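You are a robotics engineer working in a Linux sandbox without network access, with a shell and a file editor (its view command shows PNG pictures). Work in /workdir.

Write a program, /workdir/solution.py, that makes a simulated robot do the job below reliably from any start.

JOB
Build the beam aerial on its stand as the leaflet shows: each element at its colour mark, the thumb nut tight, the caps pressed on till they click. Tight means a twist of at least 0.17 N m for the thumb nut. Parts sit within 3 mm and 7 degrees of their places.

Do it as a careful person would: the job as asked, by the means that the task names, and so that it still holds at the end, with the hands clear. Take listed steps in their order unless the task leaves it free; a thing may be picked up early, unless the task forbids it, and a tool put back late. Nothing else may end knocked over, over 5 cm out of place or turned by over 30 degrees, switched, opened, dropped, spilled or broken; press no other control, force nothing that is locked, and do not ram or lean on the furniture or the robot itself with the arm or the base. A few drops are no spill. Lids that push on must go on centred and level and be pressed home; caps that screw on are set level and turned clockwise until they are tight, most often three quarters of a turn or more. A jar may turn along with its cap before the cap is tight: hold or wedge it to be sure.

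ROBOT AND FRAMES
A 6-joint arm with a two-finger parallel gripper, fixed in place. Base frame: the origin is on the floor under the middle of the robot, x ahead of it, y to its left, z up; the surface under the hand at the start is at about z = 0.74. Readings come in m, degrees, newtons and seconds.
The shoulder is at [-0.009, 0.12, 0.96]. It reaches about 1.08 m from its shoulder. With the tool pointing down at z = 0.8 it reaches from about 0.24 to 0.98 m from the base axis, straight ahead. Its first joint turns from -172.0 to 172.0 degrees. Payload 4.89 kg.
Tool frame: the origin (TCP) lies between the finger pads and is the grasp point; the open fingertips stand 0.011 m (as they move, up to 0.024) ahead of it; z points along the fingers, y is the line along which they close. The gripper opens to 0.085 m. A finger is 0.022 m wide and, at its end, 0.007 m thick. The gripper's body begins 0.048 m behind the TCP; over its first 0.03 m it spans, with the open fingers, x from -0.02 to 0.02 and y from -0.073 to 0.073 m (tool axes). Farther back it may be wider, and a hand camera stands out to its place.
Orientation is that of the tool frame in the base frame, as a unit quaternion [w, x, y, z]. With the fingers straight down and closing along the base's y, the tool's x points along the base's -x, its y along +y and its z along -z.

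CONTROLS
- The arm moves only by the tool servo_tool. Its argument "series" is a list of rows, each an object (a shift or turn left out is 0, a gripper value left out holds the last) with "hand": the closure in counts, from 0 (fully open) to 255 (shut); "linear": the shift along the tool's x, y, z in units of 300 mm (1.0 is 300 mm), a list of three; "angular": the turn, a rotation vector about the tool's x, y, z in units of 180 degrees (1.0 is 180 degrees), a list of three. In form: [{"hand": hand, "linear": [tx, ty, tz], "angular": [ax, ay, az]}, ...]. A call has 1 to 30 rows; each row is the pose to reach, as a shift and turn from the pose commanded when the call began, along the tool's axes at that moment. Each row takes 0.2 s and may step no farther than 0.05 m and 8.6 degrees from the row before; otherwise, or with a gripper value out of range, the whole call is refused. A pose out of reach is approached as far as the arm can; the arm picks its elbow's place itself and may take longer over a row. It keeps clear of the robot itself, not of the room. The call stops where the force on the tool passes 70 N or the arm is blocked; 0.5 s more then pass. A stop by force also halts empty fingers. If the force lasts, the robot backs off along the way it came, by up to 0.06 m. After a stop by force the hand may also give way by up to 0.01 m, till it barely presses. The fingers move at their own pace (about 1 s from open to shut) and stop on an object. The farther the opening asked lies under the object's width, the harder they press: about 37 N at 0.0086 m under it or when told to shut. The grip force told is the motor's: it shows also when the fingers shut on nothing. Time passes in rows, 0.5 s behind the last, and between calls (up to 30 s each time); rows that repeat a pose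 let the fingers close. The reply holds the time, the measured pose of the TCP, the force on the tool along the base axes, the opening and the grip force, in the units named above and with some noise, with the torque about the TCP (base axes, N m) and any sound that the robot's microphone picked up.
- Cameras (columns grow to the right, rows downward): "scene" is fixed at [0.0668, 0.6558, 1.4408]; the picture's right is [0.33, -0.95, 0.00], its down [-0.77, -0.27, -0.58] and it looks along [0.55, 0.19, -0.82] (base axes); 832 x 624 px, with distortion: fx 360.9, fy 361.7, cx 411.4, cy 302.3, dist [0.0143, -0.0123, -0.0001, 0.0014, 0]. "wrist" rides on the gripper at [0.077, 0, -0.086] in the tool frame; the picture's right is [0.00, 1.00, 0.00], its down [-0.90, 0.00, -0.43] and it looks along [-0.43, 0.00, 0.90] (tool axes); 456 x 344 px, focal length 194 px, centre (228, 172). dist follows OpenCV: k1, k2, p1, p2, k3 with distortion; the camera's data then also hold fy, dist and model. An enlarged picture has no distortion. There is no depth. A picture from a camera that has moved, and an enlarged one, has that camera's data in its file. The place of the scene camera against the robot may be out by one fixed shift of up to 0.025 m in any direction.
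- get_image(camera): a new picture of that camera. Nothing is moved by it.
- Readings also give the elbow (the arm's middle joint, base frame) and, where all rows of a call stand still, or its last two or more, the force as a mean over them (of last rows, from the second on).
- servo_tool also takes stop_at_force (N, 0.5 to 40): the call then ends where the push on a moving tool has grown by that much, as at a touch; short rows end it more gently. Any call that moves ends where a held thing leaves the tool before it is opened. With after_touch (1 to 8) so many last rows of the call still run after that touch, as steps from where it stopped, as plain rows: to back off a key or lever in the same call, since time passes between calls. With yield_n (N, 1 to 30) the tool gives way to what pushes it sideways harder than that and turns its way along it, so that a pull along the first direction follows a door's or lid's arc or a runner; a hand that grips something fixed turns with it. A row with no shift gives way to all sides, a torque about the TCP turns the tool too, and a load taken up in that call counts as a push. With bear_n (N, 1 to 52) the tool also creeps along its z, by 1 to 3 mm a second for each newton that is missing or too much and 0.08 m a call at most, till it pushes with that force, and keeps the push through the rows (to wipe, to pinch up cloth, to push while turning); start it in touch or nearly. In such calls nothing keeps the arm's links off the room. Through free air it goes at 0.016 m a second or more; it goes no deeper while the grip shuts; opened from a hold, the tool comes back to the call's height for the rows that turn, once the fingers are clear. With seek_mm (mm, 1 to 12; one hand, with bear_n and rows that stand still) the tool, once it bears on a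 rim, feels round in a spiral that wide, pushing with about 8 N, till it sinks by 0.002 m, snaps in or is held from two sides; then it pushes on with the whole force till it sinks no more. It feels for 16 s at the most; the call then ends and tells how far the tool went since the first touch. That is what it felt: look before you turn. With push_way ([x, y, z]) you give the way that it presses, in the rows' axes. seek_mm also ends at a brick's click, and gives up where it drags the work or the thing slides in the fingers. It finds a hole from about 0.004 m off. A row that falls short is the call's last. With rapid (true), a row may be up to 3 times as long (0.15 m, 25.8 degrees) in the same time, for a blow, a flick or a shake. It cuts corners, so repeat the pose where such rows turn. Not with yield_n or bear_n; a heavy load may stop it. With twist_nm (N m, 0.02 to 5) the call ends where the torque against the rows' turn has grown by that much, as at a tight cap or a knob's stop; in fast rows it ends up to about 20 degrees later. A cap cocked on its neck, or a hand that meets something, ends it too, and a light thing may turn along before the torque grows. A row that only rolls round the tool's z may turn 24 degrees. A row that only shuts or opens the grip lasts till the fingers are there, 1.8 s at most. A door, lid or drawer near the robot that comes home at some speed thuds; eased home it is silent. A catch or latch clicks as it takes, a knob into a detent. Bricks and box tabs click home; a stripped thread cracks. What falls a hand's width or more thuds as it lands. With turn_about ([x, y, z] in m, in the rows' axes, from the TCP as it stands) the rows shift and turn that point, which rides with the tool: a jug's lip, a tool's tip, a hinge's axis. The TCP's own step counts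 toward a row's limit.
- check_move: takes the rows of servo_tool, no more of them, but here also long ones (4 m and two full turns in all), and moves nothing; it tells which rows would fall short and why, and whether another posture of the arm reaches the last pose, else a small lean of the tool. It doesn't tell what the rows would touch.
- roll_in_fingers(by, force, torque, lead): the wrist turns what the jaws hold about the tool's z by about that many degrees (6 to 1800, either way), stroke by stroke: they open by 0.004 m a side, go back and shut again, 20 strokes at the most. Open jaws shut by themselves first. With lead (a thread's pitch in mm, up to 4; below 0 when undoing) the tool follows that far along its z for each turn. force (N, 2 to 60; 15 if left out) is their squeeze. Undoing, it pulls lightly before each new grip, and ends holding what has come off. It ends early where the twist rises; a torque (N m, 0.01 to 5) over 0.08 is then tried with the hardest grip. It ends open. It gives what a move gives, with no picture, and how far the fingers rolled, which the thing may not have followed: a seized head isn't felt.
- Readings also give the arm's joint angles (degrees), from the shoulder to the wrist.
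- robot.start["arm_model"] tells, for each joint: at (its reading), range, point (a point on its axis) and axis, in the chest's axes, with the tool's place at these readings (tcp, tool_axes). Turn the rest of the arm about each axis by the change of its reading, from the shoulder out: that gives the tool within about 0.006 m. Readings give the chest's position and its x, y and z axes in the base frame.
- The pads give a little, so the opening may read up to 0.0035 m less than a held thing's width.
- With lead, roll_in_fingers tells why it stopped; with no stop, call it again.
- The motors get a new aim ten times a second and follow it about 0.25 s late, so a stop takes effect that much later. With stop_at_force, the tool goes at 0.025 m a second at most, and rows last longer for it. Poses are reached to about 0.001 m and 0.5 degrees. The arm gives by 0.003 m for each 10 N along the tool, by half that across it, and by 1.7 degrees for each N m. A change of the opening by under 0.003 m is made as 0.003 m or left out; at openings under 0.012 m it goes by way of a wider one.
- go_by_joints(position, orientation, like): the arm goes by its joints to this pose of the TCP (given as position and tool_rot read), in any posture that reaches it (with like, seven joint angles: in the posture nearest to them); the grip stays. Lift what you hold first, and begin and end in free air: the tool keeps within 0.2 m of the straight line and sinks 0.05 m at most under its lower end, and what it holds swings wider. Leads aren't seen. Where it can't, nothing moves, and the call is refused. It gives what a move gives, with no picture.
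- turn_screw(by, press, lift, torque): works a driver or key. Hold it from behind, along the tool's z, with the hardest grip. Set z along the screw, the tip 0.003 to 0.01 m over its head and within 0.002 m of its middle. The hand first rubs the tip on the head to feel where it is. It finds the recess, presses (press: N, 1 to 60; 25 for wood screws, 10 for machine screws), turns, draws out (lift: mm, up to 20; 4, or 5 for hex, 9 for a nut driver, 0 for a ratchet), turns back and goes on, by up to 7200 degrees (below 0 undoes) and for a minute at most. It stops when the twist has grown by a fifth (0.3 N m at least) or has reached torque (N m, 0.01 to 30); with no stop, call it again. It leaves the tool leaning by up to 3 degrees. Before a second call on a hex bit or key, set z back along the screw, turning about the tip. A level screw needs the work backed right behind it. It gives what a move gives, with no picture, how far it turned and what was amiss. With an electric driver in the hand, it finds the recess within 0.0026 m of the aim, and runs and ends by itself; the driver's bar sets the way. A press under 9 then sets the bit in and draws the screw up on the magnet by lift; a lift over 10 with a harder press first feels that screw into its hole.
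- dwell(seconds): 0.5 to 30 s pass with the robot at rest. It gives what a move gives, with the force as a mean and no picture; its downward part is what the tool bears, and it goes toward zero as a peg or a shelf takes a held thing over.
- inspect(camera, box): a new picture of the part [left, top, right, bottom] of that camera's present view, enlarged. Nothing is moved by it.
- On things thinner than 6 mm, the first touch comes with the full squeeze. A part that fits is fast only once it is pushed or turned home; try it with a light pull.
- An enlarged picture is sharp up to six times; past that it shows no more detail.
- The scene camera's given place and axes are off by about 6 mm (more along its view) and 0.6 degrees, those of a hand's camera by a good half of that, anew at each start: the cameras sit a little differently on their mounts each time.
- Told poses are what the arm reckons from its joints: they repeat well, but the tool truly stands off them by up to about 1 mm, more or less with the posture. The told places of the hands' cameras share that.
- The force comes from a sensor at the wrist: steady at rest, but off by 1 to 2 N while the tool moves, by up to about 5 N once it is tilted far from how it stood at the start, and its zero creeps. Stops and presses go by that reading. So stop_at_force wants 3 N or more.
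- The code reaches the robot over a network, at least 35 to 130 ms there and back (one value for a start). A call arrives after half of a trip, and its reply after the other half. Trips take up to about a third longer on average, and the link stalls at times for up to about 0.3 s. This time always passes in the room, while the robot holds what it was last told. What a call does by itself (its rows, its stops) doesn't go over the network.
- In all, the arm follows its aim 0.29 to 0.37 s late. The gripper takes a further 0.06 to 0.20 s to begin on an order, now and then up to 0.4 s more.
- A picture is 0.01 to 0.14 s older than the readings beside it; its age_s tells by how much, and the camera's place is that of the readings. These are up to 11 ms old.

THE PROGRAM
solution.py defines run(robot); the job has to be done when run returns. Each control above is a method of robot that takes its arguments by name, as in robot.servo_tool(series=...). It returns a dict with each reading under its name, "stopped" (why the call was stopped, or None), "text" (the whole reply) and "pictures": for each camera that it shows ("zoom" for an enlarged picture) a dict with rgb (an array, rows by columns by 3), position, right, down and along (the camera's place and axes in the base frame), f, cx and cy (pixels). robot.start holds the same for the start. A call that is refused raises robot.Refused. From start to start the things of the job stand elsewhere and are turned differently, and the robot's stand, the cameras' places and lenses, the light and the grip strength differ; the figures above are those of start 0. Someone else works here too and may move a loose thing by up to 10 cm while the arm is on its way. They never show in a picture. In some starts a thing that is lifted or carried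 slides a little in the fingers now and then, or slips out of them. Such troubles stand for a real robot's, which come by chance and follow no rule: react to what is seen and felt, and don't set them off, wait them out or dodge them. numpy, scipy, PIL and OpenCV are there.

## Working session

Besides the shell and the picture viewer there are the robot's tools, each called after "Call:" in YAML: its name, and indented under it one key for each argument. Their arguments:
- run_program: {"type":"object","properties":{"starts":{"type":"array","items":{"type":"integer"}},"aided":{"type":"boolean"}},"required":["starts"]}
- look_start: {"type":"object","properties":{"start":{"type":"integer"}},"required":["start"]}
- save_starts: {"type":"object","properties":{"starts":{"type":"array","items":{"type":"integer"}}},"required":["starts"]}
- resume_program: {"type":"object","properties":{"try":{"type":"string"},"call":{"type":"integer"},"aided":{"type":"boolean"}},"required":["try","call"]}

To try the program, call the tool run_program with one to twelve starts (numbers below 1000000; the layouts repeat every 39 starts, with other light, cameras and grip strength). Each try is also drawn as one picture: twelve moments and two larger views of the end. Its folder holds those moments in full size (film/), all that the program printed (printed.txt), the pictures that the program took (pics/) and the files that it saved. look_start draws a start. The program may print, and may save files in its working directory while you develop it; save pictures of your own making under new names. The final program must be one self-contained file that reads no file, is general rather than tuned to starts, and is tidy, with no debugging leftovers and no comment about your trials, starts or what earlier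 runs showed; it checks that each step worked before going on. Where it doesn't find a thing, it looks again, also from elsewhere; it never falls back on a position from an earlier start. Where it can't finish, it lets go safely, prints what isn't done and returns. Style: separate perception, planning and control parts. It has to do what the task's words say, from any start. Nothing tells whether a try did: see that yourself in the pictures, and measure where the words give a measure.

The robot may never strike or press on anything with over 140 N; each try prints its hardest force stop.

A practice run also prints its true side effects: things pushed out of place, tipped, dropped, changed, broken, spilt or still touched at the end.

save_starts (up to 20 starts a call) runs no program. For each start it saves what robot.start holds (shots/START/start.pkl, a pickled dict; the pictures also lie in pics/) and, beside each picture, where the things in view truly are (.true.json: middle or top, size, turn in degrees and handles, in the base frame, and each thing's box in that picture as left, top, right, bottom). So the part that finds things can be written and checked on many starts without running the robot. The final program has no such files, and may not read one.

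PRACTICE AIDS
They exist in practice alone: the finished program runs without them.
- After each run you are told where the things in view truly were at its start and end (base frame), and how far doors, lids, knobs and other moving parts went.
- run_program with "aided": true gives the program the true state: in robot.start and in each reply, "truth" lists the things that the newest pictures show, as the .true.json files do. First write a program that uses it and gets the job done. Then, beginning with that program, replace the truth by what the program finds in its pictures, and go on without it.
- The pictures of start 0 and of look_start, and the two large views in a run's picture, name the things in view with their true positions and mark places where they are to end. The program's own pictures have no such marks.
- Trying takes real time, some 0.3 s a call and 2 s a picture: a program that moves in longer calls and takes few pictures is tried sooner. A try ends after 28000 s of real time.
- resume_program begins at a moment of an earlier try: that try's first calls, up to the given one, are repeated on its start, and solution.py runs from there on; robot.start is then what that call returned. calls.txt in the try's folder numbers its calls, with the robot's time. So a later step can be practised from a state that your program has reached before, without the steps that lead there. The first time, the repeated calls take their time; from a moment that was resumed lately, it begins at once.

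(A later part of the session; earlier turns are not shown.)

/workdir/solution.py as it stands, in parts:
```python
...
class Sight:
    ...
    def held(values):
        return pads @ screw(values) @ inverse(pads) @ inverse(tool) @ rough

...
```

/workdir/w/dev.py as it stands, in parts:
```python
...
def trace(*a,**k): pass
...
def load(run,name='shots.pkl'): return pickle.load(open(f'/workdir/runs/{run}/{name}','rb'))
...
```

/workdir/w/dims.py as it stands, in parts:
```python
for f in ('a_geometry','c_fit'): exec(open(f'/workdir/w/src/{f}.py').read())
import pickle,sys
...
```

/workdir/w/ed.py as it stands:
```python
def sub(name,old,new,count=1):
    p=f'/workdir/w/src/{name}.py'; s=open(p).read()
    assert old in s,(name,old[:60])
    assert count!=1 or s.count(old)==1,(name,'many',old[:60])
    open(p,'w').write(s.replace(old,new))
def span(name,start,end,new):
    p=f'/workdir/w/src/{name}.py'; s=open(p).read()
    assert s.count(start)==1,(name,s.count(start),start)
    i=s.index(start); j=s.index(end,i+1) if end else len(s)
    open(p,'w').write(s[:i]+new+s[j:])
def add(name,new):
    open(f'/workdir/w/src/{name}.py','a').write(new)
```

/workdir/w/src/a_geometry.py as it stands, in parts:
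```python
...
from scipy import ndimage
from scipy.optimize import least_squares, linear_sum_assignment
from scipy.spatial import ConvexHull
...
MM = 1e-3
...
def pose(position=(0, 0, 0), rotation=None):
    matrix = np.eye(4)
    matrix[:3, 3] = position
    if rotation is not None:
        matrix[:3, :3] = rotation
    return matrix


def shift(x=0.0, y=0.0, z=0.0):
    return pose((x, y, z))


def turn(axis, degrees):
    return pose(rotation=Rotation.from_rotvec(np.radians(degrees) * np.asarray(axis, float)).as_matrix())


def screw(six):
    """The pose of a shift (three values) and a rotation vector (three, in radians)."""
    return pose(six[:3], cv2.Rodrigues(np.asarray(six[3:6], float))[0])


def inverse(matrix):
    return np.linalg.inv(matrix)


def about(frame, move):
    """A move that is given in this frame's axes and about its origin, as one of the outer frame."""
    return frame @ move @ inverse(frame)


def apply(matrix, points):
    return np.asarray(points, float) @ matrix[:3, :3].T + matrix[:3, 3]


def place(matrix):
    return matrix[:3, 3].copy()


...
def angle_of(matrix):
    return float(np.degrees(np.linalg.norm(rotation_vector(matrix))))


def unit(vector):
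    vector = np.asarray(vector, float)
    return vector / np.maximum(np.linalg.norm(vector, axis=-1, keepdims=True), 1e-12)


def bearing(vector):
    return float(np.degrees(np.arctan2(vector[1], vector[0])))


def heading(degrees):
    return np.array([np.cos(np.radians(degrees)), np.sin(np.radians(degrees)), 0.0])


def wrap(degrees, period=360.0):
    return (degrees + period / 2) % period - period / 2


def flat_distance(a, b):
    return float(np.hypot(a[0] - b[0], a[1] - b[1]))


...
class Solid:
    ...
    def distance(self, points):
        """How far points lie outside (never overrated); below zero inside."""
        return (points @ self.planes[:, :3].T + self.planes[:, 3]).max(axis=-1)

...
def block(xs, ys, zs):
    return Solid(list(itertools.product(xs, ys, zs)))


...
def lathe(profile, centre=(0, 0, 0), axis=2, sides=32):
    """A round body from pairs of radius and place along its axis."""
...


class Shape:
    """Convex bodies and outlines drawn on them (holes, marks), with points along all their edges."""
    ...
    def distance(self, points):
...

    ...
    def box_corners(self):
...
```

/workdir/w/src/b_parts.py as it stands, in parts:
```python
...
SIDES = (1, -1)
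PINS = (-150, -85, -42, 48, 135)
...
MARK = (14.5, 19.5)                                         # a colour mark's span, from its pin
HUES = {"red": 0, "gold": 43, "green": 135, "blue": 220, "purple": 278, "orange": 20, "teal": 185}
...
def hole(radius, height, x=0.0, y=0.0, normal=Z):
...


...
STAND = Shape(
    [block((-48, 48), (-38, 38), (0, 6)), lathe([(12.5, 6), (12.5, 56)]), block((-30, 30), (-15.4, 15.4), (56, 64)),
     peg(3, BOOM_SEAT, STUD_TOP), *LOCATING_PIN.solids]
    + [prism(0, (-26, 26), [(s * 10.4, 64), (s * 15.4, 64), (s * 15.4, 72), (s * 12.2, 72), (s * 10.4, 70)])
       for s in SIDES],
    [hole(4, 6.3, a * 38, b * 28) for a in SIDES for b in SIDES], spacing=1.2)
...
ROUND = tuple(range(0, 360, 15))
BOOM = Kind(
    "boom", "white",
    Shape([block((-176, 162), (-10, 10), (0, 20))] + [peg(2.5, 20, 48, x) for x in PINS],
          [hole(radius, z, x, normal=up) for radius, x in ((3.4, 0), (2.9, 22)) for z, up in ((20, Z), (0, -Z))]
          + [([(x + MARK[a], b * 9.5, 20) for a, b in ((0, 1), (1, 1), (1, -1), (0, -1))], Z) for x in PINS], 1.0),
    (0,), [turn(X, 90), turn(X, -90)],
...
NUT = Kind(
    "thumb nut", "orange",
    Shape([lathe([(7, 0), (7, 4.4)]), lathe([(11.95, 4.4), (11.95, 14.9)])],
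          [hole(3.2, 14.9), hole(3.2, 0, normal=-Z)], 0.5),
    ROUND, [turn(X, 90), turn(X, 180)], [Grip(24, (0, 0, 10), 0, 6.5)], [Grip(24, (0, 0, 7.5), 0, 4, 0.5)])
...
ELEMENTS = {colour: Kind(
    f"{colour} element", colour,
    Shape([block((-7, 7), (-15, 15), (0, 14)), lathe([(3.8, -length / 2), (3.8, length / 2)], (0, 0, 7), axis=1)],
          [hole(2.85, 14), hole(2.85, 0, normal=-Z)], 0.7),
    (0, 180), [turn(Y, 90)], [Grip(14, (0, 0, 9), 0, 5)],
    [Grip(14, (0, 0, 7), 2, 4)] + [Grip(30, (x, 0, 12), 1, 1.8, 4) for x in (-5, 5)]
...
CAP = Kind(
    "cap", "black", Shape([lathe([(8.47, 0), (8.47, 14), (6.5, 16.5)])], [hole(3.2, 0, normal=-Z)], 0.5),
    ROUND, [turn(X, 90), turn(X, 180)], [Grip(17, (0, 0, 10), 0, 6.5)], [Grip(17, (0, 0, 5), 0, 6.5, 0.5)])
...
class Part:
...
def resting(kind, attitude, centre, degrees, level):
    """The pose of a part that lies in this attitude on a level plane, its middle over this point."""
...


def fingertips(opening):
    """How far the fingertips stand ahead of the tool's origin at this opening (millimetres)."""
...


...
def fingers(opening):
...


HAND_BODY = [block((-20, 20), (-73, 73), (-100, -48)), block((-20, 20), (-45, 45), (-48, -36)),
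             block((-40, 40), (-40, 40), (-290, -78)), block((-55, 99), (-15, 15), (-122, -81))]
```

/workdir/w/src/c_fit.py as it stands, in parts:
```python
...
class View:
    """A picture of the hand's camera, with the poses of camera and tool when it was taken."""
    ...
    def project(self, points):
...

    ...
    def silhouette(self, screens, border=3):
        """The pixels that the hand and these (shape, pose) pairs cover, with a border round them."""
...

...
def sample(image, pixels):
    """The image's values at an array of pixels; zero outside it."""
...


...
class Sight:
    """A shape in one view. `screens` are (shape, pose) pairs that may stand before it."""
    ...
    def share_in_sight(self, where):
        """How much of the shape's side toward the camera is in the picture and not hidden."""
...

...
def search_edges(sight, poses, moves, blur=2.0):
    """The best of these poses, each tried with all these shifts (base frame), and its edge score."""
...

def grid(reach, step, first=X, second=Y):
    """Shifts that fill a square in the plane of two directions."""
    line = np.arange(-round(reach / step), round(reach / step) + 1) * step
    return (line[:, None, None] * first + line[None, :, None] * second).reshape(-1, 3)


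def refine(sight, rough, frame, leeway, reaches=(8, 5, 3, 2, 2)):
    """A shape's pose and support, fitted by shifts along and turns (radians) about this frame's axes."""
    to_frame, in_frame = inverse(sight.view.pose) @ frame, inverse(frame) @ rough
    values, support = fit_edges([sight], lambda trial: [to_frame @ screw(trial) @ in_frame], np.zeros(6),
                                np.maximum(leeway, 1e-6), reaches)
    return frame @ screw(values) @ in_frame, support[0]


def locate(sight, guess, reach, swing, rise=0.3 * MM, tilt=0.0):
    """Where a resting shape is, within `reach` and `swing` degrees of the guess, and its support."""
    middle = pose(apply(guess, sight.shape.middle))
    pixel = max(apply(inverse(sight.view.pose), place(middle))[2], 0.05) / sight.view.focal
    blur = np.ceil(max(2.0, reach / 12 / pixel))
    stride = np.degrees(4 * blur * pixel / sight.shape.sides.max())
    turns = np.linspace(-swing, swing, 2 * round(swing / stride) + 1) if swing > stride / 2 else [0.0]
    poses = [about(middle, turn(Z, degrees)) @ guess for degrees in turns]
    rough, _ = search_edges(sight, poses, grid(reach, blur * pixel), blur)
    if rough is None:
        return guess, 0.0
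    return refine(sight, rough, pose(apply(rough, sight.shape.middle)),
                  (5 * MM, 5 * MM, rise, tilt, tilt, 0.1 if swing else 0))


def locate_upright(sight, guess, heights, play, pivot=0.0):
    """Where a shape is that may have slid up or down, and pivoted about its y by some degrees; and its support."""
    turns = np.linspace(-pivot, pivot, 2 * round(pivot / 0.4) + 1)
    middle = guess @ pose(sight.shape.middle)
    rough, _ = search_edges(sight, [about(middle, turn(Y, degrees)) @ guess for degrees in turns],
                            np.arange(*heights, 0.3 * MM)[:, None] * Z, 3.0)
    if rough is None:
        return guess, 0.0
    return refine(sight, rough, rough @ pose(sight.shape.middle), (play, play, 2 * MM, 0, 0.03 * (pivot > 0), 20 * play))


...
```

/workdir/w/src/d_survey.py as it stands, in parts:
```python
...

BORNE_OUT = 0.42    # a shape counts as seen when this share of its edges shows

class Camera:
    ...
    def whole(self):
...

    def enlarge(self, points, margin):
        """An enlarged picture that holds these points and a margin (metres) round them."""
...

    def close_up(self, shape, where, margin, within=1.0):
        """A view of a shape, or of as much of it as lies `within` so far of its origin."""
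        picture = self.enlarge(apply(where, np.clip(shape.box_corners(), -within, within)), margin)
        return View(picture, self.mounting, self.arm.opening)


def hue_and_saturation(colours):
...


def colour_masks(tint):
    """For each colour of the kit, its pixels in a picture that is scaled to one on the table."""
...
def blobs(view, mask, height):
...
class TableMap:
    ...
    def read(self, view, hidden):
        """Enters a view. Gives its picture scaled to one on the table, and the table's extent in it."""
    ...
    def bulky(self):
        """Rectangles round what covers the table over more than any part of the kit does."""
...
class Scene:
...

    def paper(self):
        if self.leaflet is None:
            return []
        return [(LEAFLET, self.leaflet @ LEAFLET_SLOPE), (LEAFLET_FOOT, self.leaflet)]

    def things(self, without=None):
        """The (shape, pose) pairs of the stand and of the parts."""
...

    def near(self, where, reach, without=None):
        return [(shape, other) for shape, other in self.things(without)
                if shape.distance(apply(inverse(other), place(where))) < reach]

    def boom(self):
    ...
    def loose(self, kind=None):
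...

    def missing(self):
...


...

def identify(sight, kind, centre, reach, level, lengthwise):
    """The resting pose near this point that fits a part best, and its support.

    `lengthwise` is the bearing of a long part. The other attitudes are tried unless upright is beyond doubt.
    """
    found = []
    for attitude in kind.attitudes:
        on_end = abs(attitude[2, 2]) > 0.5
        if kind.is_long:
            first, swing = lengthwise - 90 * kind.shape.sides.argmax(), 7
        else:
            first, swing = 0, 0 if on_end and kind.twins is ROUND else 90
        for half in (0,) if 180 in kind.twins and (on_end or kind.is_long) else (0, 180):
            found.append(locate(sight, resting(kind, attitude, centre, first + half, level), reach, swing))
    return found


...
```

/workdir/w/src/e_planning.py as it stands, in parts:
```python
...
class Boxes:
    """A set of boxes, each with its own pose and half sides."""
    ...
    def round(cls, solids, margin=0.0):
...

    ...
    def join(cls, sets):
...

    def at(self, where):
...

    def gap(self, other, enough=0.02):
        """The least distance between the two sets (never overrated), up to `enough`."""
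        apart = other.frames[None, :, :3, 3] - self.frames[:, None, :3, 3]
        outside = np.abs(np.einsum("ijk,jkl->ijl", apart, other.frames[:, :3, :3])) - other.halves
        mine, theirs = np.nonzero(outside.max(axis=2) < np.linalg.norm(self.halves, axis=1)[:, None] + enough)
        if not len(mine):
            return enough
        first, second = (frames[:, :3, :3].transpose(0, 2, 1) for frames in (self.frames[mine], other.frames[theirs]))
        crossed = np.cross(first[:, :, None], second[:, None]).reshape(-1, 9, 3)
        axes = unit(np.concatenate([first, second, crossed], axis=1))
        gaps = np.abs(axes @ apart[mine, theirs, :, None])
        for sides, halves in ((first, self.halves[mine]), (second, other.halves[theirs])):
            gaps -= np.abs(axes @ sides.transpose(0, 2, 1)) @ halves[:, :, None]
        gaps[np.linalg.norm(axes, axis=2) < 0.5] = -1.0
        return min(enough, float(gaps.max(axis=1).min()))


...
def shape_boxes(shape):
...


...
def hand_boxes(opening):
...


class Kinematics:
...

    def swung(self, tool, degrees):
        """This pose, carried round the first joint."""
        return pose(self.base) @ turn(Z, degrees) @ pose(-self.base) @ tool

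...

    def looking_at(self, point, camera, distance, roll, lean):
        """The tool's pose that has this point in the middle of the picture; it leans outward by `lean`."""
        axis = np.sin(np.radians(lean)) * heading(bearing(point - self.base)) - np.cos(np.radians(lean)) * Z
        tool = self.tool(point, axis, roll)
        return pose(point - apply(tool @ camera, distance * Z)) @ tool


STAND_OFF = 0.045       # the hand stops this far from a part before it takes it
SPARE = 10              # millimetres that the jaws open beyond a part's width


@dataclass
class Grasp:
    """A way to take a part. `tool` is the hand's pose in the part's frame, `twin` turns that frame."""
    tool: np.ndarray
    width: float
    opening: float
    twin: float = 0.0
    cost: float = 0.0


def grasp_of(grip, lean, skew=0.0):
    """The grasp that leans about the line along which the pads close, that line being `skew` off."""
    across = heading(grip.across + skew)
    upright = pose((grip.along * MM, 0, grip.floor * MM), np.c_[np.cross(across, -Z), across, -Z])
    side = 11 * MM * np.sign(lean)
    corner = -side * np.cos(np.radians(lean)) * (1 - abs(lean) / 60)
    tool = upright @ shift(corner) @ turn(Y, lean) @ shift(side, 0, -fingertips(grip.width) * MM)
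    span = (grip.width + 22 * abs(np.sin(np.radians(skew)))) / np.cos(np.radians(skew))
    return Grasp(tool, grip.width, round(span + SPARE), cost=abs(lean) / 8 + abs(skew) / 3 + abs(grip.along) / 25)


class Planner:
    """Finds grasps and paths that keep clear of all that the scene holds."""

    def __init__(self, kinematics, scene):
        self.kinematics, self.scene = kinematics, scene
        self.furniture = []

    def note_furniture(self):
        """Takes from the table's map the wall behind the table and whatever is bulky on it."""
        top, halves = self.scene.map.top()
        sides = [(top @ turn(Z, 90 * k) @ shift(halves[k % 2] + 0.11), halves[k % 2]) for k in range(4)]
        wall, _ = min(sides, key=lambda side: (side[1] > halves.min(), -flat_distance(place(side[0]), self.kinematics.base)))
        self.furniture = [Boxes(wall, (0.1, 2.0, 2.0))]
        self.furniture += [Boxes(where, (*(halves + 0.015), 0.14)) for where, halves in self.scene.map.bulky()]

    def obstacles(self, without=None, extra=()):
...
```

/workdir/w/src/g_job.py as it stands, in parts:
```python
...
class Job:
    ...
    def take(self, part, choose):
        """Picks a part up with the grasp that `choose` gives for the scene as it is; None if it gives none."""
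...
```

```bash
cd /workdir/w; sed -n '/^def recognise/,/^def scan/p' src_old1/d_survey.py; cat bench.py | head -40; python - <<'E'
import pickle
c=pickle.load(open('/workdir/runs/013_start117/calls.pkl','rb'))
for i,(n,k,r) in enumerate(c):
    if r.get('heard') or (r.get('stopped') and 'force on the tool changed' not in r['stopped']): print(i,n,r.get('heard'),'|',r.get('stopped'),'|',r['opening'])
print(c[40][2].keys()); print(c[40][2]['text'])
print(c[0][2]['arm_model']['range'])
E
sed -n '100,200p' ../runs/013_start39/log.txt | grep -A9 "grasp .* element" | cut -c1-240 | head -30
```

```text
def recognise(camera, scene, kind, blob):
    """The part of this kind that makes this blob, or None."""
    sides = (kind.shape.high - kind.shape.low)[:2]
    if sides.max() > 0.1:
        if not 0.65 * sides.max() < blob.length < 1.25 * sides.max():
            return None
        reach, swing = 0.012 + abs(sides.max() - blob.length) / 2, 7
        bearings = [blob.bearing - 90 * sides.argmax() + half for half in (0, 180) if half == 0 or half not in kind.twins]
    else:
        if not 0.007 < blob.length < 0.075:
            return None
        reach, swing, bearings = 0.01 + blob.length / 4, 0 if kind.twins is ROUND else 90, [0]
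    guesses = [resting(kind, pose(), blob.centre, degrees, scene.level) for degrees in bearings]
    view = camera.close_up(kind.shape, guesses[0], reach + 0.005)
    sight = Sight(view, kind.shape, scene.near(guesses[0], 0.2))
    where, support = max((locate(sight, guess, reach, swing) for guess in guesses), key=lambda found: found[1])
    trace("recognise", kind.name, place(where), round(support, 2), view=view, items=[(kind.shape, where, sight.screens)])
    return Part(kind, where) if support > BORNE_OUT and sight.share_in_sight(where) > 0.6 else None


def scan(camera, scene):
exec(open('/workdir/w/dev.py').read())
import re
rng=np.random.default_rng(0); ims=[]
only=sys.argv[1]
for r in sys.argv[2:]:
    level=load(r,'scene.pkl')['stand'][2,3]
    for i,d in views(r).items():
        w=d['words']
        if not w.startswith('sample') or not re.search(only,w): continue
        m=re.match(r'sample (.*) \[(.*)\] (\d+) (\S+) (\S+)',w); k=KINDS[m[1]]; c=np.array(eval(m[2]))+rng.normal(0,0.002,3); tilt=int(m[3]); yaw=float(m[4])
        t=time.time(); best=None
        hints=[yaw+90*k.shape.sides.argmax()+2] if not tilt or not k.is_long else [yaw+2,yaw+92]
        f=max((identify(Sight(d['view'],k.shape),k,c,0.012,level,h) for h in hints),key=lambda f:max(s for _,s in f))
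        T,s=max(f,key=lambda x:x[1]); got=round(np.degrees(np.arccos(np.clip(T[2,2],-1,1))))
        print(r[-2:],i,k.name[:8],m[5][:4],tilt,'OK ' if abs(got-tilt)<10 else 'BAD',' '.join(f'{s:.2f}' for _,s in f),f'{time.time()-t:.1f}s')
        if abs(got-tilt)>10 or s<0.55: ims.append(overlay(d['view'],[(k.shape,T)]))
if ims: tile(ims[:12],4)
105 roll_in_fingers None | the twist at the wrist rose to the torque asked for | 0.0352
358 servo_tool snap | None | 0.0276
378 servo_tool thud | stopped in row 7: the held thing left the tool; the commanded pose is now the measured one | 0.0
dict_keys(['stopped', 'text', '6.00 times; it has an f, cx and cy of its own', 'truth', 'pictures'])
6.00 times; it has an f, cx and cy of its own
[[-170.0, 170.0], [-95.0, 112.0], [0.0, 0.0], [2.0, 164.0], [-66.0, 273.0], [-170.0, 170.0], [-175.0, 175.0]]
grasp red element 14 24 0.027 [ 0.  0. -1.] 21.470
   #196 t=483.9 servo_tool 3 {} h=182 p=[0.5155, 0.4241, 0.8936] f=[-0.8, 0.3, -1.0] tq=[-0.04, -0.12, 0.01] op=0.0239 g=0.2 
look red element [ 0.4181 -0.4854 -0.0091] 0.106 0.888 <t060>
   #200 t=493.5 servo_tool 13 {'stop_at_force': 6} h= p=[0.2315, 0.765, 0.7694] f=[-1.7, 0.3, -0.2] tq=[-0.04, -0.26, 0.02] op=0.0239 g=0.1 
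   #201 t=495.2 servo_tool 3 {} h=255 p=[0.2315, 0.765, 0.7694] f=[-1.4, 0.0, -0.5] tq=[0.0, -0.23, 0.02] op=0.0141 g=37.2 
hold red element [-0.4736  0.0692 -0.3248] [-0.0006 -2.5822  0.0566] 0.803 0.014 <t061>
hold red element [-3.6112  0.0461  3.7331] [-0.0031 -2.8588  0.0058] 0.865 0.014 <t062>
seat [-0.6575 -0.6503  0.0332] -0.014 0.666 <t063>
trimmed [ 0.4083 -0.3181  0.3139]
   #214 t=511.3 servo_tool 12 {'stop_at_force': 6} h= p=[0.3139, 0.6248, 0.8821] f=[-0.2, 1.0, 1.5] tq=[-0.11, -0.07, 0.03] op=0.0141 g=37.1 stopped in row 6: the force on the tool changed by as much as was asked; the commanded pose now lie
--
grasp gold element 14 24 0.165 [ 0.  0. -1.] 60.637
   #218 t=516.0 servo_tool 3 {} h=182 p=[0.3141, 0.6246, 0.9265] f=[-1.1, 0.5, -0.4] tq=[-0.08, -0.16, 0.02] op=0.0248 g=0.0 
look gold element [ 0.4214 -1.2548  0.0191] 0.055 0.963 <t065>
   #223 t=526.5 servo_tool 13 {'stop_at_force': 6} h= p=[0.1507, 0.8694, 0.769] f=[-1.4, 0.7, -0.2] tq=[-0.09, -0.21, 0.03] op=0.0248 g=0.0 
   #224 t=528.2 servo_tool 3 {} h=255 p=[0.1507, 0.8694, 0.769] f=[-1.6, 0.3, 0.0] tq=[-0.04, -0.24, 0.02] op=0.0141 g=36.5 
hold gold element [-2.3542  0.0378  1.8946] [-0.0003 -2.5091 -0.0095] 0.899 0.014 <t066>
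hold gold element [-3.7553  0.1076  3.8369] [-0.0076 -3.2676  0.0581] 0.763 0.014 <t067>
seat [ 0.4348  0.1423 -0.0013] 0.060 0.651 <t068>
trimmed [-0.6058 -0.679  -0.2053]
   #237 t=546.4 servo_tool 12 {'stop_at_force': 6} h= p=[0.3587, 0.5777, 0.8815] f=[-0.7, 0.5, 0.3] tq=[-0.02, -0.15, 0.04] op=0.0141 g=36.7 stopped in row 9: the force on the tool changed by as much as was asked; the commanded pose now lie
--
no direct grasp green element
grasp blue element 14 24 0.051 [ 0.  0. -1.] 33.449
   #241 t=551.0 servo_tool 3 {} h=182 p=[0.3586, 0.5777, 0.9258] f=[-1.7, 0.6, -0.1] tq=[-0.08, -0.26, 0.03] op=0.0248 g=0.1 
look blue element [ 0.6795 -0.7531 -0.0022] 0.070 0.946 <t070>
   #245 t=559.8 servo_tool 13 {'stop_at_force': 6} h= p=[0.1097, 0.7112, 0.7696] f=[-1.2, 1.3, -0.2] tq=[-0.17, -0.19, 0.02] op=0.0248 g=0.1 
   #246 t=561.5 servo_tool 3 {} h=255 p=[0.1097, 0.7112, 0.7696] f=[-1.4, 1.1, -0.7] tq=[-0.15, -0.22, 0.02] op=0.0141 g=37.2 
hold blue element [-0.7932  0.0671  0.8733] [-0.0011 -2.193   0.0179] 0.846 0.014 <t071>
hold blue element [-3.7984 -0.0972  4.0077] [ 0.007  -2.6122 -0.0618] 0.866 0.014 <t072>
```

```bash
cd /workdir/w; cat > /tmp/e1.py <<'E'
exec(open('/workdir/w/ed.py').read())
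sub('b_parts','''Shape([lathe([(7, 0), (7, 4.4)]), lathe([(11.95, 4.4), (11.95, 14.9)])],
          [hole(3.2, 14.9), hole''','''Shape([lathe([(7, 0), (7, 4.15)]), lathe([(12, 4.15), (12, 14.95)])],
          [hole(3.2, 14.95), hole''')
sub('b_parts','lathe([(8.47, 0), (8.47, 14), (6.5, 16.5)])','lathe([(8.4, 0), (8.4, 14), (6.5, 16.5)])')
span('c_fit','def grid(','def refine(','''def grid(reach, step, along=X, slack=0.0):
    """Level shifts that fill a square, or with `slack` one that is drawn out along a direction."""
    first, second = (np.arange(-round(end / step), round(end / step) + 1) * step for end in (reach + slack, reach))
    return (first[:, None, None] * along + second[None, :, None] * np.cross(Z, along)).reshape(-1, 3)


''')
span('c_fit','def locate(','def locate_upright','''def locate(sight, guess, reach, swing, rise=0.3 * MM, tilt=0.0, slack=0.0):
    """Where a resting shape is, and its support.

    It lies within `reach` of the guess (lengthwise by `slack` more) and is turned by `swing` degrees at most.
    """
    middle = pose(apply(guess, sight.shape.middle))
    pixel = max(apply(inverse(sight.view.pose), place(middle))[2], 0.05) / sight.view.focal
    blur = np.ceil(max(2.0, reach / 12 / pixel))
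    stride = np.degrees(4 * blur * pixel / sight.shape.sides.max())
    turns = np.linspace(-swing, swing, 2 * round(swing / stride) + 1) if swing > stride / 2 else [0.0]
    poses = [about(middle, turn(Z, degrees)) @ guess for degrees in turns]
    along = heading(bearing(guess[:3, sight.shape.sides.argmax()]))
    rough, _ = search_edges(sight, poses, grid(reach, blur * pixel, along, slack), blur)
    if rough is None:
        return guess, 0.0
    return refine(sight, rough, pose(apply(rough, sight.shape.middle)),
                  (5 * MM, 5 * MM, rise, tilt, tilt, 0.1 if swing else 0))


''')
sub('d_survey','BORNE_OUT = 0.42    # a shape counts as seen when this share of its edges shows',
 'BORNE_OUT, BEYOND_DOUBT = 0.5, 0.72     # shares of a shape\'s edges that a picture shows')
sub('d_survey','''    def paper(self):
''','''    def floor(self, point):
        """The height of what a small thing over this point lies on: the stand's foot, or the table."""
        foot = STAND.solids[0].corners.max(axis=0)
        return self.level + foot[2] * (np.abs(apply(inverse(self.stand), point)[:2]) < foot[:2]).all()

    def paper(self):
''')
sub('d_survey','''    def near(self, where, reach, without=None):
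        return [(shape, other) for shape, other in self.things(without)
                if shape.distance(apply(inverse(other), place(where))) < reach]
''','''    def near(self, point, reach, without=None):
        return [(shape, where) for shape, where in self.things(without)
                if shape.distance(apply(inverse(where), point)) < reach]
''')
span('d_survey','def identify(',None,'''def identify(sight, kind, centre, level, reach, lengthwise=0.0, slack=0.0):
    """The resting pose near this point that fits a part best, and its support.

    `lengthwise` is the bearing of a long part. A small part that is upright beyond doubt is tried no further.
    """
    found = []
    for attitude in kind.attitudes:
        on_end = abs(attitude[2, 2]) > 0.5
        if kind.is_long:
            first, swing = lengthwise - 90 * kind.shape.sides.argmax(), 5
        else:
            first, swing = 0, 0 if on_end and kind.twins is ROUND else 90
        for half in (0,) if 180 in kind.twins and (on_end or kind.is_long) else (0, 180):
            found.append(locate(sight, resting(kind, attitude, centre, first + half, level), reach, swing, slack=slack))
        if found[0][1] > BEYOND_DOUBT and not kind.is_long:
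            break
    return max(found, key=lambda option: option[1])


def recognise(camera, scene, kind, blob):
    """The part of this kind that makes this blob, or None."""
    length = kind.shape.sides.max()
    shortest, longest = (0.35 * length, 1.25 * length) if kind.is_long else (0.007, 0.075)
    if not shortest < blob.length < longest:
        return None
    if kind.is_long:
        reach, slack = 0.012, abs(length - blob.length) / 2
        span = blob.centre + np.outer(SIDES, heading(blob.bearing)) * (length / 2 + slack)
    else:
        reach, slack = 0.01 + blob.length / 4, 0.0
        span = blob.centre + grid(length / 2, length / 2)
    sight = Sight(camera.view_of(span, reach + 0.008), kind.shape, scene.near(blob.centre, 0.2))
    where, support = identify(sight, kind, blob.centre, scene.floor(blob.centre), reach, blob.bearing, slack)
    trace("recognise", kind.name, place(where), round(where[2, 2]), round(support, 2), view=sight.view, items=[(kind.shape, where, sight.screens)])
    return Part(kind, where) if support > BORNE_OUT and sight.share_in_sight(where) > 0.55 else None


def scan(camera, scene):
    """Adds to the scene the missing parts that show from where the camera is, and maps the table."""
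    view = camera.whole()
    tint, extent = scene.map.read(view, view.silhouette(scene.things() + scene.paper()))
    masks = colour_masks(tint)
    for kind in scene.missing():
        unknown = masks[kind.colour] & extent & ~view.silhouette(scene.things(), 2)
        for blob in blobs(view, unknown, scene.level + 0.012):
            if kind in scene.missing() and not scene.near(blob.centre, 0.003):
                part = recognise(camera, scene, kind, blob)
                if part and not scene.near(part.middle, 0.002):
                    scene.parts.append(part)


def measure(camera, scene, part, reach):
    """A new pose of a loose part that is seen from near by, with its support; it may lie otherwise than was thought."""
    kind = part.kind
    sight = Sight(camera.close_up(kind.shape, part.pose, reach + 0.004, 0.07), kind.shape,
                  scene.near(part.middle, 0.2, part))
    lengthwise = bearing(part.pose[:3, kind.shape.sides.argmax()])
    found = identify(sight, kind, part.middle, scene.floor(part.middle), reach, lengthwise)
    trace("look", kind.name, (apply(found[0], kind.shape.middle) - part.middle) / MM, round(found[0][2, 2]), found[1], view=sight.view, items=[(kind.shape, found[0], sight.screens)])
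    return found


def read_marks(view, boom):
    """The colours of the marks beside the boom's pins, or None where they don't show clearly."""
    spots = apply(boom, np.array([[(pin + np.mean(MARK), y, 20) for y in range(-7, 8, 2)] for pin in PINS]) * MM)
    bare = apply(boom, np.array([(pin + 26, y, 20) for pin in PINS[:-1] for y in (-6, 6)]) * MM)
    picture = view.rgb.astype(np.float32) + 1
    tints = np.median(sample(picture, view.project(spots)), axis=1) / np.median(sample(picture, view.project(bare)), axis=0)
    hues, saturations = hue_and_saturation(tints)
    colours = [min(ELEMENTS, key=lambda colour: abs(wrap(hue - HUES[colour]))) for hue in hues]
    trace("marks", hues, saturations, colours, view=view)
    return colours if len(set(colours)) == len(PINS) and saturations.min() > 0.2 else None
''')
sub('d_survey','''    def close_up(self, shape, where, margin, within=1.0):
        """A view of a shape, or of as much of it as lies `within` so far of its origin."""
        picture = self.enlarge(apply(where, np.clip(shape.box_corners(), -within, within)), margin)
        return View(picture, self.mounting, self.arm.opening)
''','''    def view_of(self, points, margin):
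        return View(self.enlarge(points, margin), self.mounting, self.arm.opening)

    def close_up(self, shape, where, margin, within=1.0):
        """A view of a shape, or of as much of it as lies `within` so far of its origin."""
        return self.view_of(apply(where, np.clip(shape.box_corners(), -within, within)), margin)
''')
sub('a_geometry','from scipy.optimize import least_squares, linear_sum_assignment','from scipy.optimize import least_squares')
E
python /tmp/e1.py; python - <<'E'
import pickle,numpy as np
c=pickle.load(open('/workdir/runs/013_start117/calls.pkl','rb'))
print(c[0][2]['arm_model']); 
for i in (69,70,78,79): print(c[i][0], c[i][2]['text'][:900]); print()
E
```

```text
{'at': [40.65, 12.36, 0.0, 85.14, 97.56, 90.04, 40.67], 'range': [[-170.0, 170.0], [-95.0, 112.0], [0.0, 0.0], [2.0, 164.0], [-66.0, 273.0], [-170.0, 170.0], [-175.0, 175.0]], 'point': [[0.06, 0.0, 0.0], [-0.0299, 0.1047, 0.0], [-0.0299, 0.1047, 0.0], [0.1245, 0.0646, 0.4151], [0.4194, 0.3178, 0.364], [0.3366, 0.4141, 0.364], [0.4126, 0.4793, 0.2641]], 'axis': [[0.0, 0.0, 1.0], [-0.6514, 0.7587, 0.0], [0.0, 0.0, 0.0], [-0.6514, 0.7587, 0.0], [0.6514, -0.7587, 0.0], [-0.7587, -0.6514, -0.0011], [0.0012, 0.0002, -1.0]], 'slides': [False, False, False, False, False, False, False], 'tcp': [0.4128, 0.4793, 0.1221], 'tool_axes': [[-1.0, 0.0004, -0.0012], [0.0004, 1.0, 0.0002], [0.0012, 0.0002, -1.0]]}
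servo_tool time_s: 105.2
position: [0.3787, 0.4529, 0.776]
tool_rot: [0.101, 0.104, 0.989, -0.012]
ft_force: [-0.1, -0.2, -0.4]
ft_torque: [0.02, -0.01, 0.01]
opening: 0.0308
grip_force: 0.0
joint angles: [45.3, 29.2, 0.0, 117.8, 153.1, 99.9, 56.8]
elbow: [0.2012, 0.1521, 1.331]
joints allow a turn about the tool's z of: [110.0, -230.0]
chest position: [-0.0001, 0.0, 0.96]
chest axes: [[1.0, 0.0, 0.0], [0.0, 1.0, 0.0], [0.0, 0.0, 1.0]]

servo_tool time_s: 106.9
position: [0.3787, 0.4529, 0.7761]
tool_rot: [0.101, 0.101, 0.99, -0.012]
ft_force: [0.3, 0.1, -0.5]
mean force: [0.01, 0.06, -0.6]
ft_torque: [0.04, 0.12, -0.03]
opening: 0.02
grip_force: 28.8
joint angles: [45.3, 29.2, 0.0, 117.8, 153.3, 99.9, 56.3]
elbow: [0.2012, 0.1521, 1.331]
joints allow a turn about the tool's z of: [110.0, -230.0]
chest position: [-0.0001, 0.0, 0.96]
chest axes: [[1.0, 0.0, 0.0], [0.0, 1.0, 0.0], [0.0, 0.0, 1.0]]

servo_tool time_s: 119.7
position: [0.4151, 0.526, 0.8403]
tool_rot: [0.094, 0.38, 0.919, -0.039]
ft_force: [0.4, -1.2, 3.8]
ft_torque: [-0.01, 0.23, 0.01]
opening: 0.02
grip_force: 28.8
joint angles: [48.3, 31.8, 0.0, 96.4, 127.6, 101.7, 93.2]
elbow: [0.2041, 0.1719, 1.321]
joints allow a turn about the tool's z of: [80.0, -260.0]
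chest position: [-0.0002, -0.0001, 0.96]
chest axes: [[1.0, 0.0, 0.0001], [0.0, 1.0, 0.0001], [-0.0001, -0.0001, 1.0]]

servo_tool time_s: 121.6
position: [0.4151, 0.5259, 0.8404]
tool_rot: [0.094, 0.38, 0.919, -0.039]
ft_force: [0.4, -0.1, -0.7]
mean force: [0.58, -0.3, -0.89]
ft_torque: [-0.02, 0.06, 0.0]
opening: 0.0308
grip_force: 0.0
joint angles: [48.3, 31.8, 0.0, 96.5, 127.7, 101.7, 93.2]
elbow: [0.2041, 0.1719, 1.321]
joints allow a turn about the tool's z of: [80.0, -260.0]
chest position: [-0.0001, 0.0, 0.96]
chest axes: [[1.0, 0.0, 0.0], [0.0, 1.0, 0.0], [0.0, 0.0, 1.0]]
```

```bash
cd /workdir/w; cat > /tmp/e2.py <<'E'
exec(open('/workdir/w/ed.py').read())
span('e_planning','    def swung(','    def looking_at(','''    def coordinates(self, tool):
        """A pose as radius, azimuth and height, the roll that it would have if it stood upright, and its lean."""
        down = -tool[2, :3]
        lean = unit(np.cross(down, Z)) * np.arccos(np.clip(down[2], -1, 1))
        roll = self.roll(tool)
        roll += wrap(self.roll(tool @ screw(np.r_[0, 0, 0, -lean])) - roll)
        return np.r_[flat_distance(place(tool), self.base), bearing(place(tool) - self.base), tool[2, 3], roll, lean]

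    def from_coordinates(self, values):
        radius, azimuth, height, roll = values[:4]
        position = np.r_[(self.base + radius * heading(azimuth))[:2], height]
        return self.tool(position, -Z, roll) @ screw(np.r_[0, 0, 0, values[4:]])

    def between(self, start, end):
        """Poses from one to the other in short steps, round the base and within the last joint's range."""
        first = self.coordinates(start)
        change = self.coordinates(end) - first
        turning = abs(change[1]) + abs(change[3]) + np.degrees(np.linalg.norm(change[4:]))
        count = int(max(np.linalg.norm(place(end) - place(start)) / 0.03, turning / 6)) + 1
        return [self.from_coordinates(first + change * k / count) for k in range(1, count + 1)]

    def drawn_in(self, tool, distance, height, straighten=False):
        """This pose, so much nearer to the robot and at least at this height."""
        radius, azimuth, level, roll, *lean = self.coordinates(tool)
        return self.from_coordinates([radius - distance, azimuth, max(level, height), roll, *np.multiply(lean, not straighten)])

''')
span('e_planning','STAND_OFF = 0.045',None,'''STAND_OFF = 0.045           # the hand stops this far from a part before it takes it
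SPARE = 10                  # millimetres that the jaws open beyond a part's width
TIP_ROOM = 2 * MM           # between the fingertips and the table
MOST_DROP = 4.5 * MM        # a part may be let go this far over the table
GENTLE_LEANS = (0, -12, 12)                             # above zero, the camera is on the hand's upper side
LEANS = (*GENTLE_LEANS, -24, 24, -35, 35, 45, 55)       # from 55 to -35, a part makes a quarter turn
AERIAL = Shape([block((-176, 162), (-86, 86), (0, 120))], spacing=50.0)     # the room that it takes, stand's frame


@dataclass
class Grasp:
    """A way to take a part."""
    tool: np.ndarray            # the hand's pose
    held: np.ndarray            # the part's pose in the hand
    width: float
    cost: float
    mounts: bool = False        # it goes straight on to its seat

    @property
    def opening(self):
        return round(self.width + SPARE)


@dataclass
class Placing:
    """Where a part is to end, and how far over that the hand has to let go of it."""
    pose: np.ndarray
    drop: float
    cost: float


def cheapest(options, complete):
    """The best of the options that `complete` accepts; completing one can only add to its cost."""
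    best = None
    for option in sorted(options, key=lambda option: option.cost):
        if best and option.cost >= best.cost:
            break
        if (done := complete(option)) and (not best or done.cost < best.cost):
            best = done
    return best


def conceivable_grasps(part, grips, leans):
    """The grasps whose pads close level and whose fingertips stay above what the part lies on."""
    floor = apply(part.pose, part.kind.shape.corners)[:, 2].min()
    for twin, grip, side in itertools.product(part.kind.twins, grips, SIDES):
        frame = part.pose @ turn(Z, twin)
        across, centre = side * frame[:3, grip.across], apply(frame, np.multiply(grip.centre, MM))
        if abs(across[2]) > 0.14 or (side < 0 and 180 in part.kind.twins and grip.across != 2):
            continue
        down = unit(across * across[2] - Z)
        for lean in leans:
            tool = pose(centre, np.c_[np.cross(across, down), across, down]) @ turn(Y, lean)
            for aside in (0, 3, 5, 7) if abs(lean) > 20 else (0,):
                room = (centre[2] - floor - TIP_ROOM) / MM - (11 - aside) * abs(tool[2, 0])
                bite = min(grip.bite, room / -tool[2, 2])
                if bite >= min(grip.bite, 2.5):
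                    hand = tool @ shift(aside * np.sign(lean) * MM, 0, (bite - fingertips(grip.width)) * MM)
                    cost = grip.cost + abs(lean) / 8 + aside / 7 + 2 * (1 - bite / grip.bite)
                    yield Grasp(hand, inverse(hand) @ frame, grip.width, cost)


def fits_round(shape, grasp):
    """Whether the fingers, open and nearly shut, stay clear of the part that they take."""
    points = apply(grasp.held, shape.points[::2])
    return all(solid.distance(points).min() > 1.2 * MM
               for opening in (grasp.opening, round(grasp.width + 3.4)) for solid in fingers(opening))


def best_attitude(kind, held, width):
    """The most upright way to leave a part that is held like this, about the origin; or None."""
    corners = np.vstack([solid.corners for solid in fingers(round(width)) + HAND_BODY])
    options = []
    for attitude, twin in itertools.product(kind.attitudes, kind.twins):
        up = held[:3, :3] @ (attitude @ turn(Z, twin))[2, :3]
        if up[2] < -0.45 and abs(up[1]) < 0.15:
            where = resting(kind, attitude @ turn(Z, twin), (0, 0), 0, 0)
            drop = max(0.0, TIP_ROOM - apply(where @ inverse(held), corners)[:, 2].min())
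            if drop <= MOST_DROP:
                options.append(Placing(where, drop, 20 * (1 - attitude[2, 2]) + 0.4 * drop / MM + 3 * abs(up[0])))
    return min(options, key=lambda option: option.cost, default=None)


class Planner:
    """Finds grasps, places and paths that keep clear of all that the scene holds."""

    def __init__(self, kinematics, scene):
        self.kinematics, self.scene = kinematics, scene
        self.furniture = []
        self.failed_grasps = []

    def note_furniture(self):
        """Takes from the table's map the wall behind the table and whatever is bulky on it."""
        top, halves = self.scene.map.top()
        sides = [(top @ turn(Z, 90 * k) @ shift(halves[k % 2] + 0.11), halves[k % 2]) for k in range(4)]
        wall, _ = min(sides, key=lambda side: (side[1] > halves.min(), -flat_distance(place(side[0]), self.kinematics.base)))
        self.furniture = [Boxes(wall, (0.1, 2.0, 2.0))]
        self.furniture += [Boxes(where, (*(halves + 0.015), 0.14)) for where, halves in self.scene.map.bulky()]

    def obstacles(self, without=None, extra=()):
        """Boxes round all that is in the way; the table's is the first."""
        table = Boxes(shift(z=self.scene.level - 0.5), (3.0, 3.0, 0.5))
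        paper = [Boxes.round(shape.solids, 0.008).at(where) for shape, where in self.scene.paper()]
        things = [shape_boxes(shape).at(where) for shape, where in [*self.scene.things(without), *extra]]
        return Boxes.join([table, *paper, *self.furniture, *things])

    def clearance(self, tool, opening, obstacles, load=None):
        """How clear the arm, the hand and a load (boxes in the tool's frame) are; -1 out of reach."""
        links = self.kinematics.links(tool)
        if links is None:
            return -1.0
        carried = [load.at(tool)] if load else []
        return Boxes.join([links, hand_boxes(round(opening)).at(tool), *carried]).gap(obstacles)

    def strain(self, tool, clearance=1.0):
        """What speaks against a pose: little room, and the last joint near its end."""
        return 2.0 * max(0.0, 1 - clearance / 0.008) + (self.kinematics.roll(tool) / 150) ** 2

    # ---- paths ----

    def path(self, start, goal, opening, obstacles, load=None):
        """Poses that lead up from the start, across and down to the goal, or None."""
        arm = self.kinematics

        def through(stops):
            return [step for first, second in zip(stops, stops[1:]) if not np.allclose(first, second, atol=1e-4)
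                    for step in arm.between(first, second)]

        def is_clear(stops, margin):
            return all(self.clearance(step, opening, obstacles, load) >= margin for step in through(stops))

        def climb(end, height):
            margin = np.clip(self.clearance(end, opening, obstacles, load) - 0.002, -0.005, 0.01)
            ways = ([end, end @ shift(z=-back), arm.drawn_in(end @ shift(z=-back), distance, height)]
                    for back in (0, 0.05, 0.1) for distance in (0, 0.02, 0.05, 0.1, 0.18))
            return next((stops for stops in ways if is_clear(stops, margin)), None)

        if self.clearance(goal, opening, obstacles, load) < 0.002:
            return None
        for rise in (0, 0.03, 0.07, 0.12, 0.2, 0.3):
            height = max(start[2, 3], goal[2, 3]) + rise
            if not ((up := climb(start, height)) and (down := climb(goal, height))):
                continue
            for straighten, distance in itertools.product((False, True), (0, 0.1, 0.2)):
                across = [arm.drawn_in(end, distance, height, straighten) for end in (up[-1], down[-1])]
                if is_clear([up[-1], *across, down[-1]], 0.01):
                    return through([*up, *across, *down[::-1]]) or [goal]
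        return None

    # ---- grasps ----

    def ranked_grasps(self, part, grips, leans, hand):
        """Conceivable grasps; the one that the hand is set for is favoured, those that failed are shunned."""
        for grasp in conceivable_grasps(part, grips, leans):
            failures = sum(angle_of(inverse(tool) @ grasp.tool) < 8 and flat_distance(place(tool), place(grasp.tool)) < 0.02
                           for tool in self.failed_grasps)
            change = min(angle_of(inverse(hand) @ grasp.tool) / 10, 1.5)
            yield replace(grasp, cost=grasp.cost + self.strain(grasp.tool) + change + 6 * failures)

    def workable(self, part, grasp, obstacles):
        """This grasp with the cost of tight room added, if the hand gets to the part and away with it."""
        raised = obstacles.without_first()
        if self.clearance(grasp.tool, grasp.opening, obstacles) < 0.7 * TIP_ROOM:
            return None
        way = [grasp.tool @ shift(z=-STAND_OFF * share) for share in (0, 0.25, 0.6, 1)]
        room = min(self.clearance(tool, opening, raised) for tool in way for opening in (grasp.opening, grasp.width))
        load = shape_boxes(part.kind.shape).at(grasp.held)
        gaps = [load.at(tool).gap(raised) for tool in way]
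        if room < 2.5 * MM or min(gaps) < min(2.5 * MM, gaps[0] - 0.5 * MM) or gaps[-1] < 2.5 * MM:
            return None
        if not fits_round(part.kind.shape, grasp):
            return None
        return replace(grasp, cost=grasp.cost + 2.0 * max(0.0, 1 - room / 0.008))

    def to_mount(self, part, seat, hand):
        """The best grasp with which a part goes from where it lies to its seat, or None."""
        obstacles = self.obstacles(part)
        lying = shape_boxes(part.kind.shape).at(part.pose)
        if part.pose[2, 2] < 0.99 or lying.gap(obstacles.without_first()) < 0.5 * MM:
            return None

        def complete(grasp):
            if (grasp := self.workable(part, grasp, obstacles)) and (
                    placing := self.on_seat(part.kind, grasp, seat, obstacles)):
                return replace(grasp, cost=grasp.cost + placing.cost, mounts=True)
            return None

        return cheapest(self.ranked_grasps(part, part.kind.grips, (0,) if part.kind is NUT else GENTLE_LEANS, hand), complete)

    def to_move(self, part, hand):
        """The best grasp with which a part can be put elsewhere, turned upright if need be; or None."""
        obstacles, attitudes, options = self.obstacles(part), {}, []
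        for grasp in self.ranked_grasps(part, part.kind.grips + part.kind.other_grips, LEANS, hand):
            key = tuple(grasp.held.round(4).flat)
            if key not in attitudes:
                attitudes[key] = best_attitude(part.kind, grasp.held, grasp.width)
            if attitudes[key]:
                options.append(replace(grasp, cost=grasp.cost + attitudes[key].cost))
        return cheapest(options, lambda grasp: self.workable(part, grasp, obstacles))

    def access(self, part, obstacles):
        """2 where a part can be taken from above, 1 where only from the side or by its end, else 0."""
        for grade, grips, leans in ((2, part.kind.grips, GENTLE_LEANS), (1, part.kind.grips + part.kind.other_grips, LEANS)):
            if any(self.workable(part, grasp, obstacles) for grasp in conceivable_grasps(part, grips, leans)):
                return grade
        return 0

    def hemmed_in(self, kind, seat):
        """The loose parts that a part of this kind, once on its seat, would make harder to get at."""
        return [part for part in self.scene.loose()
                if kind.is_long and part.kind is not kind
                and kind.shape.distance(apply(inverse(seat), part.middle)) < 0.14
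                and self.access(part, self.obstacles(part, [(kind.shape, seat)])) < self.access(part, self.obstacles(part))]

    def neighbours(self, part):
        """The other loose parts close to this one, the closest first."""
        own = shape_boxes(part.kind.shape).at(part.pose)
        gaps = {other: own.gap(shape_boxes(other.kind.shape).at(other.pose), 0.05)
                for other in self.scene.loose() if other is not part}
        return sorted((other for other, gap in gaps.items() if gap < 0.05), key=gaps.get)

    # ---- places ----

    def on_seat(self, kind, grasp, seat, obstacles):
        """The best way round to put a part that is held like this on its seat, or None."""
        def complete(placing):
            tool = placing.pose @ inverse(grasp.held)
            room = min(self.clearance(shift(z=height) @ tool, grasp.opening, obstacles) for height in (0.03, 0.06))
            for drop in np.arange(0, 6.1, 0.5) * MM if room > 2.5 * MM else ():
                if all(self.clearance(shift(z=drop) @ tool, opening, obstacles) > 0.4 * MM
                       for opening in (grasp.opening, grasp.width)):
                    return Placing(placing.pose, drop, self.strain(tool, room) + 0.3 * drop / MM)
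            return None

        twins = [seat @ turn(Z, twin) for twin in kind.twins]
        return cheapest([Placing(twin, 0.0, self.strain(twin @ inverse(grasp.held))) for twin in twins], complete)

    def on_table(self, part, grasp):
        """A free place on the table, in easy reach and clear of the aerial, for a part that is held like this."""
        kind, base = part.kind, self.kinematics.base
        if not (attitude := best_attitude(kind, grasp.held, grasp.width)):
            return None
        raised = self.obstacles(part).without_first()
        taken = raised if kind is BOOM else Boxes.join([raised, shape_boxes(AERIAL).at(self.scene.stand @ shift(z=0.0))])
        lying = apply(attitude.pose, kind.shape.box_corners())
        spots = self.scene.map.spots()
        radii = np.linalg.norm((spots - base)[:, :2], axis=1)
        costs = np.linalg.norm(spots - part.middle, axis=1) + 4 * np.maximum(np.abs(radii - 0.66) - 0.12, 0)
        for margin, spot in itertools.product((0.04, 0.015), spots[np.argsort(costs)][:300]):
            column = Boxes(pose(spot), lying.max(axis=0) + (margin, margin, 0.1))
            options = []
            for degrees in range(0, 360, 20):
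                frame = pose(spot) @ turn(Z, degrees)
                where = frame @ attitude.pose
                tool = shift(z=attitude.drop) @ where @ inverse(grasp.held)
                if self.scene.map.holds(apply(frame, lying), 0.04) and Boxes(frame, column.halves).gap(taken) > 0:
                    room = min(self.clearance(tool @ shift(z=-back), grasp.opening, raised) for back in (0, STAND_OFF, 0.08))
                    if room > 0.012:
                        options.append(Placing(where, attitude.drop, self.strain(tool)))
            for placing in sorted(options, key=lambda option: option.cost)[:3]:
                if self.access(Part(kind, placing.pose), self.obstacles(part)) == 1 + (placing.pose[2, 2] > 0.99 or kind.twins is ROUND):
                    return placing
        return None
''')
sub('e_planning','''    def gap(self, other, enough=0.02):''','''    def without_first(self):
        return Boxes(self.frames[1:], self.halves[1:])

    def gap(self, other, enough=0.02):''')
E
python /tmp/e2.py
```

```text
(no output)
```

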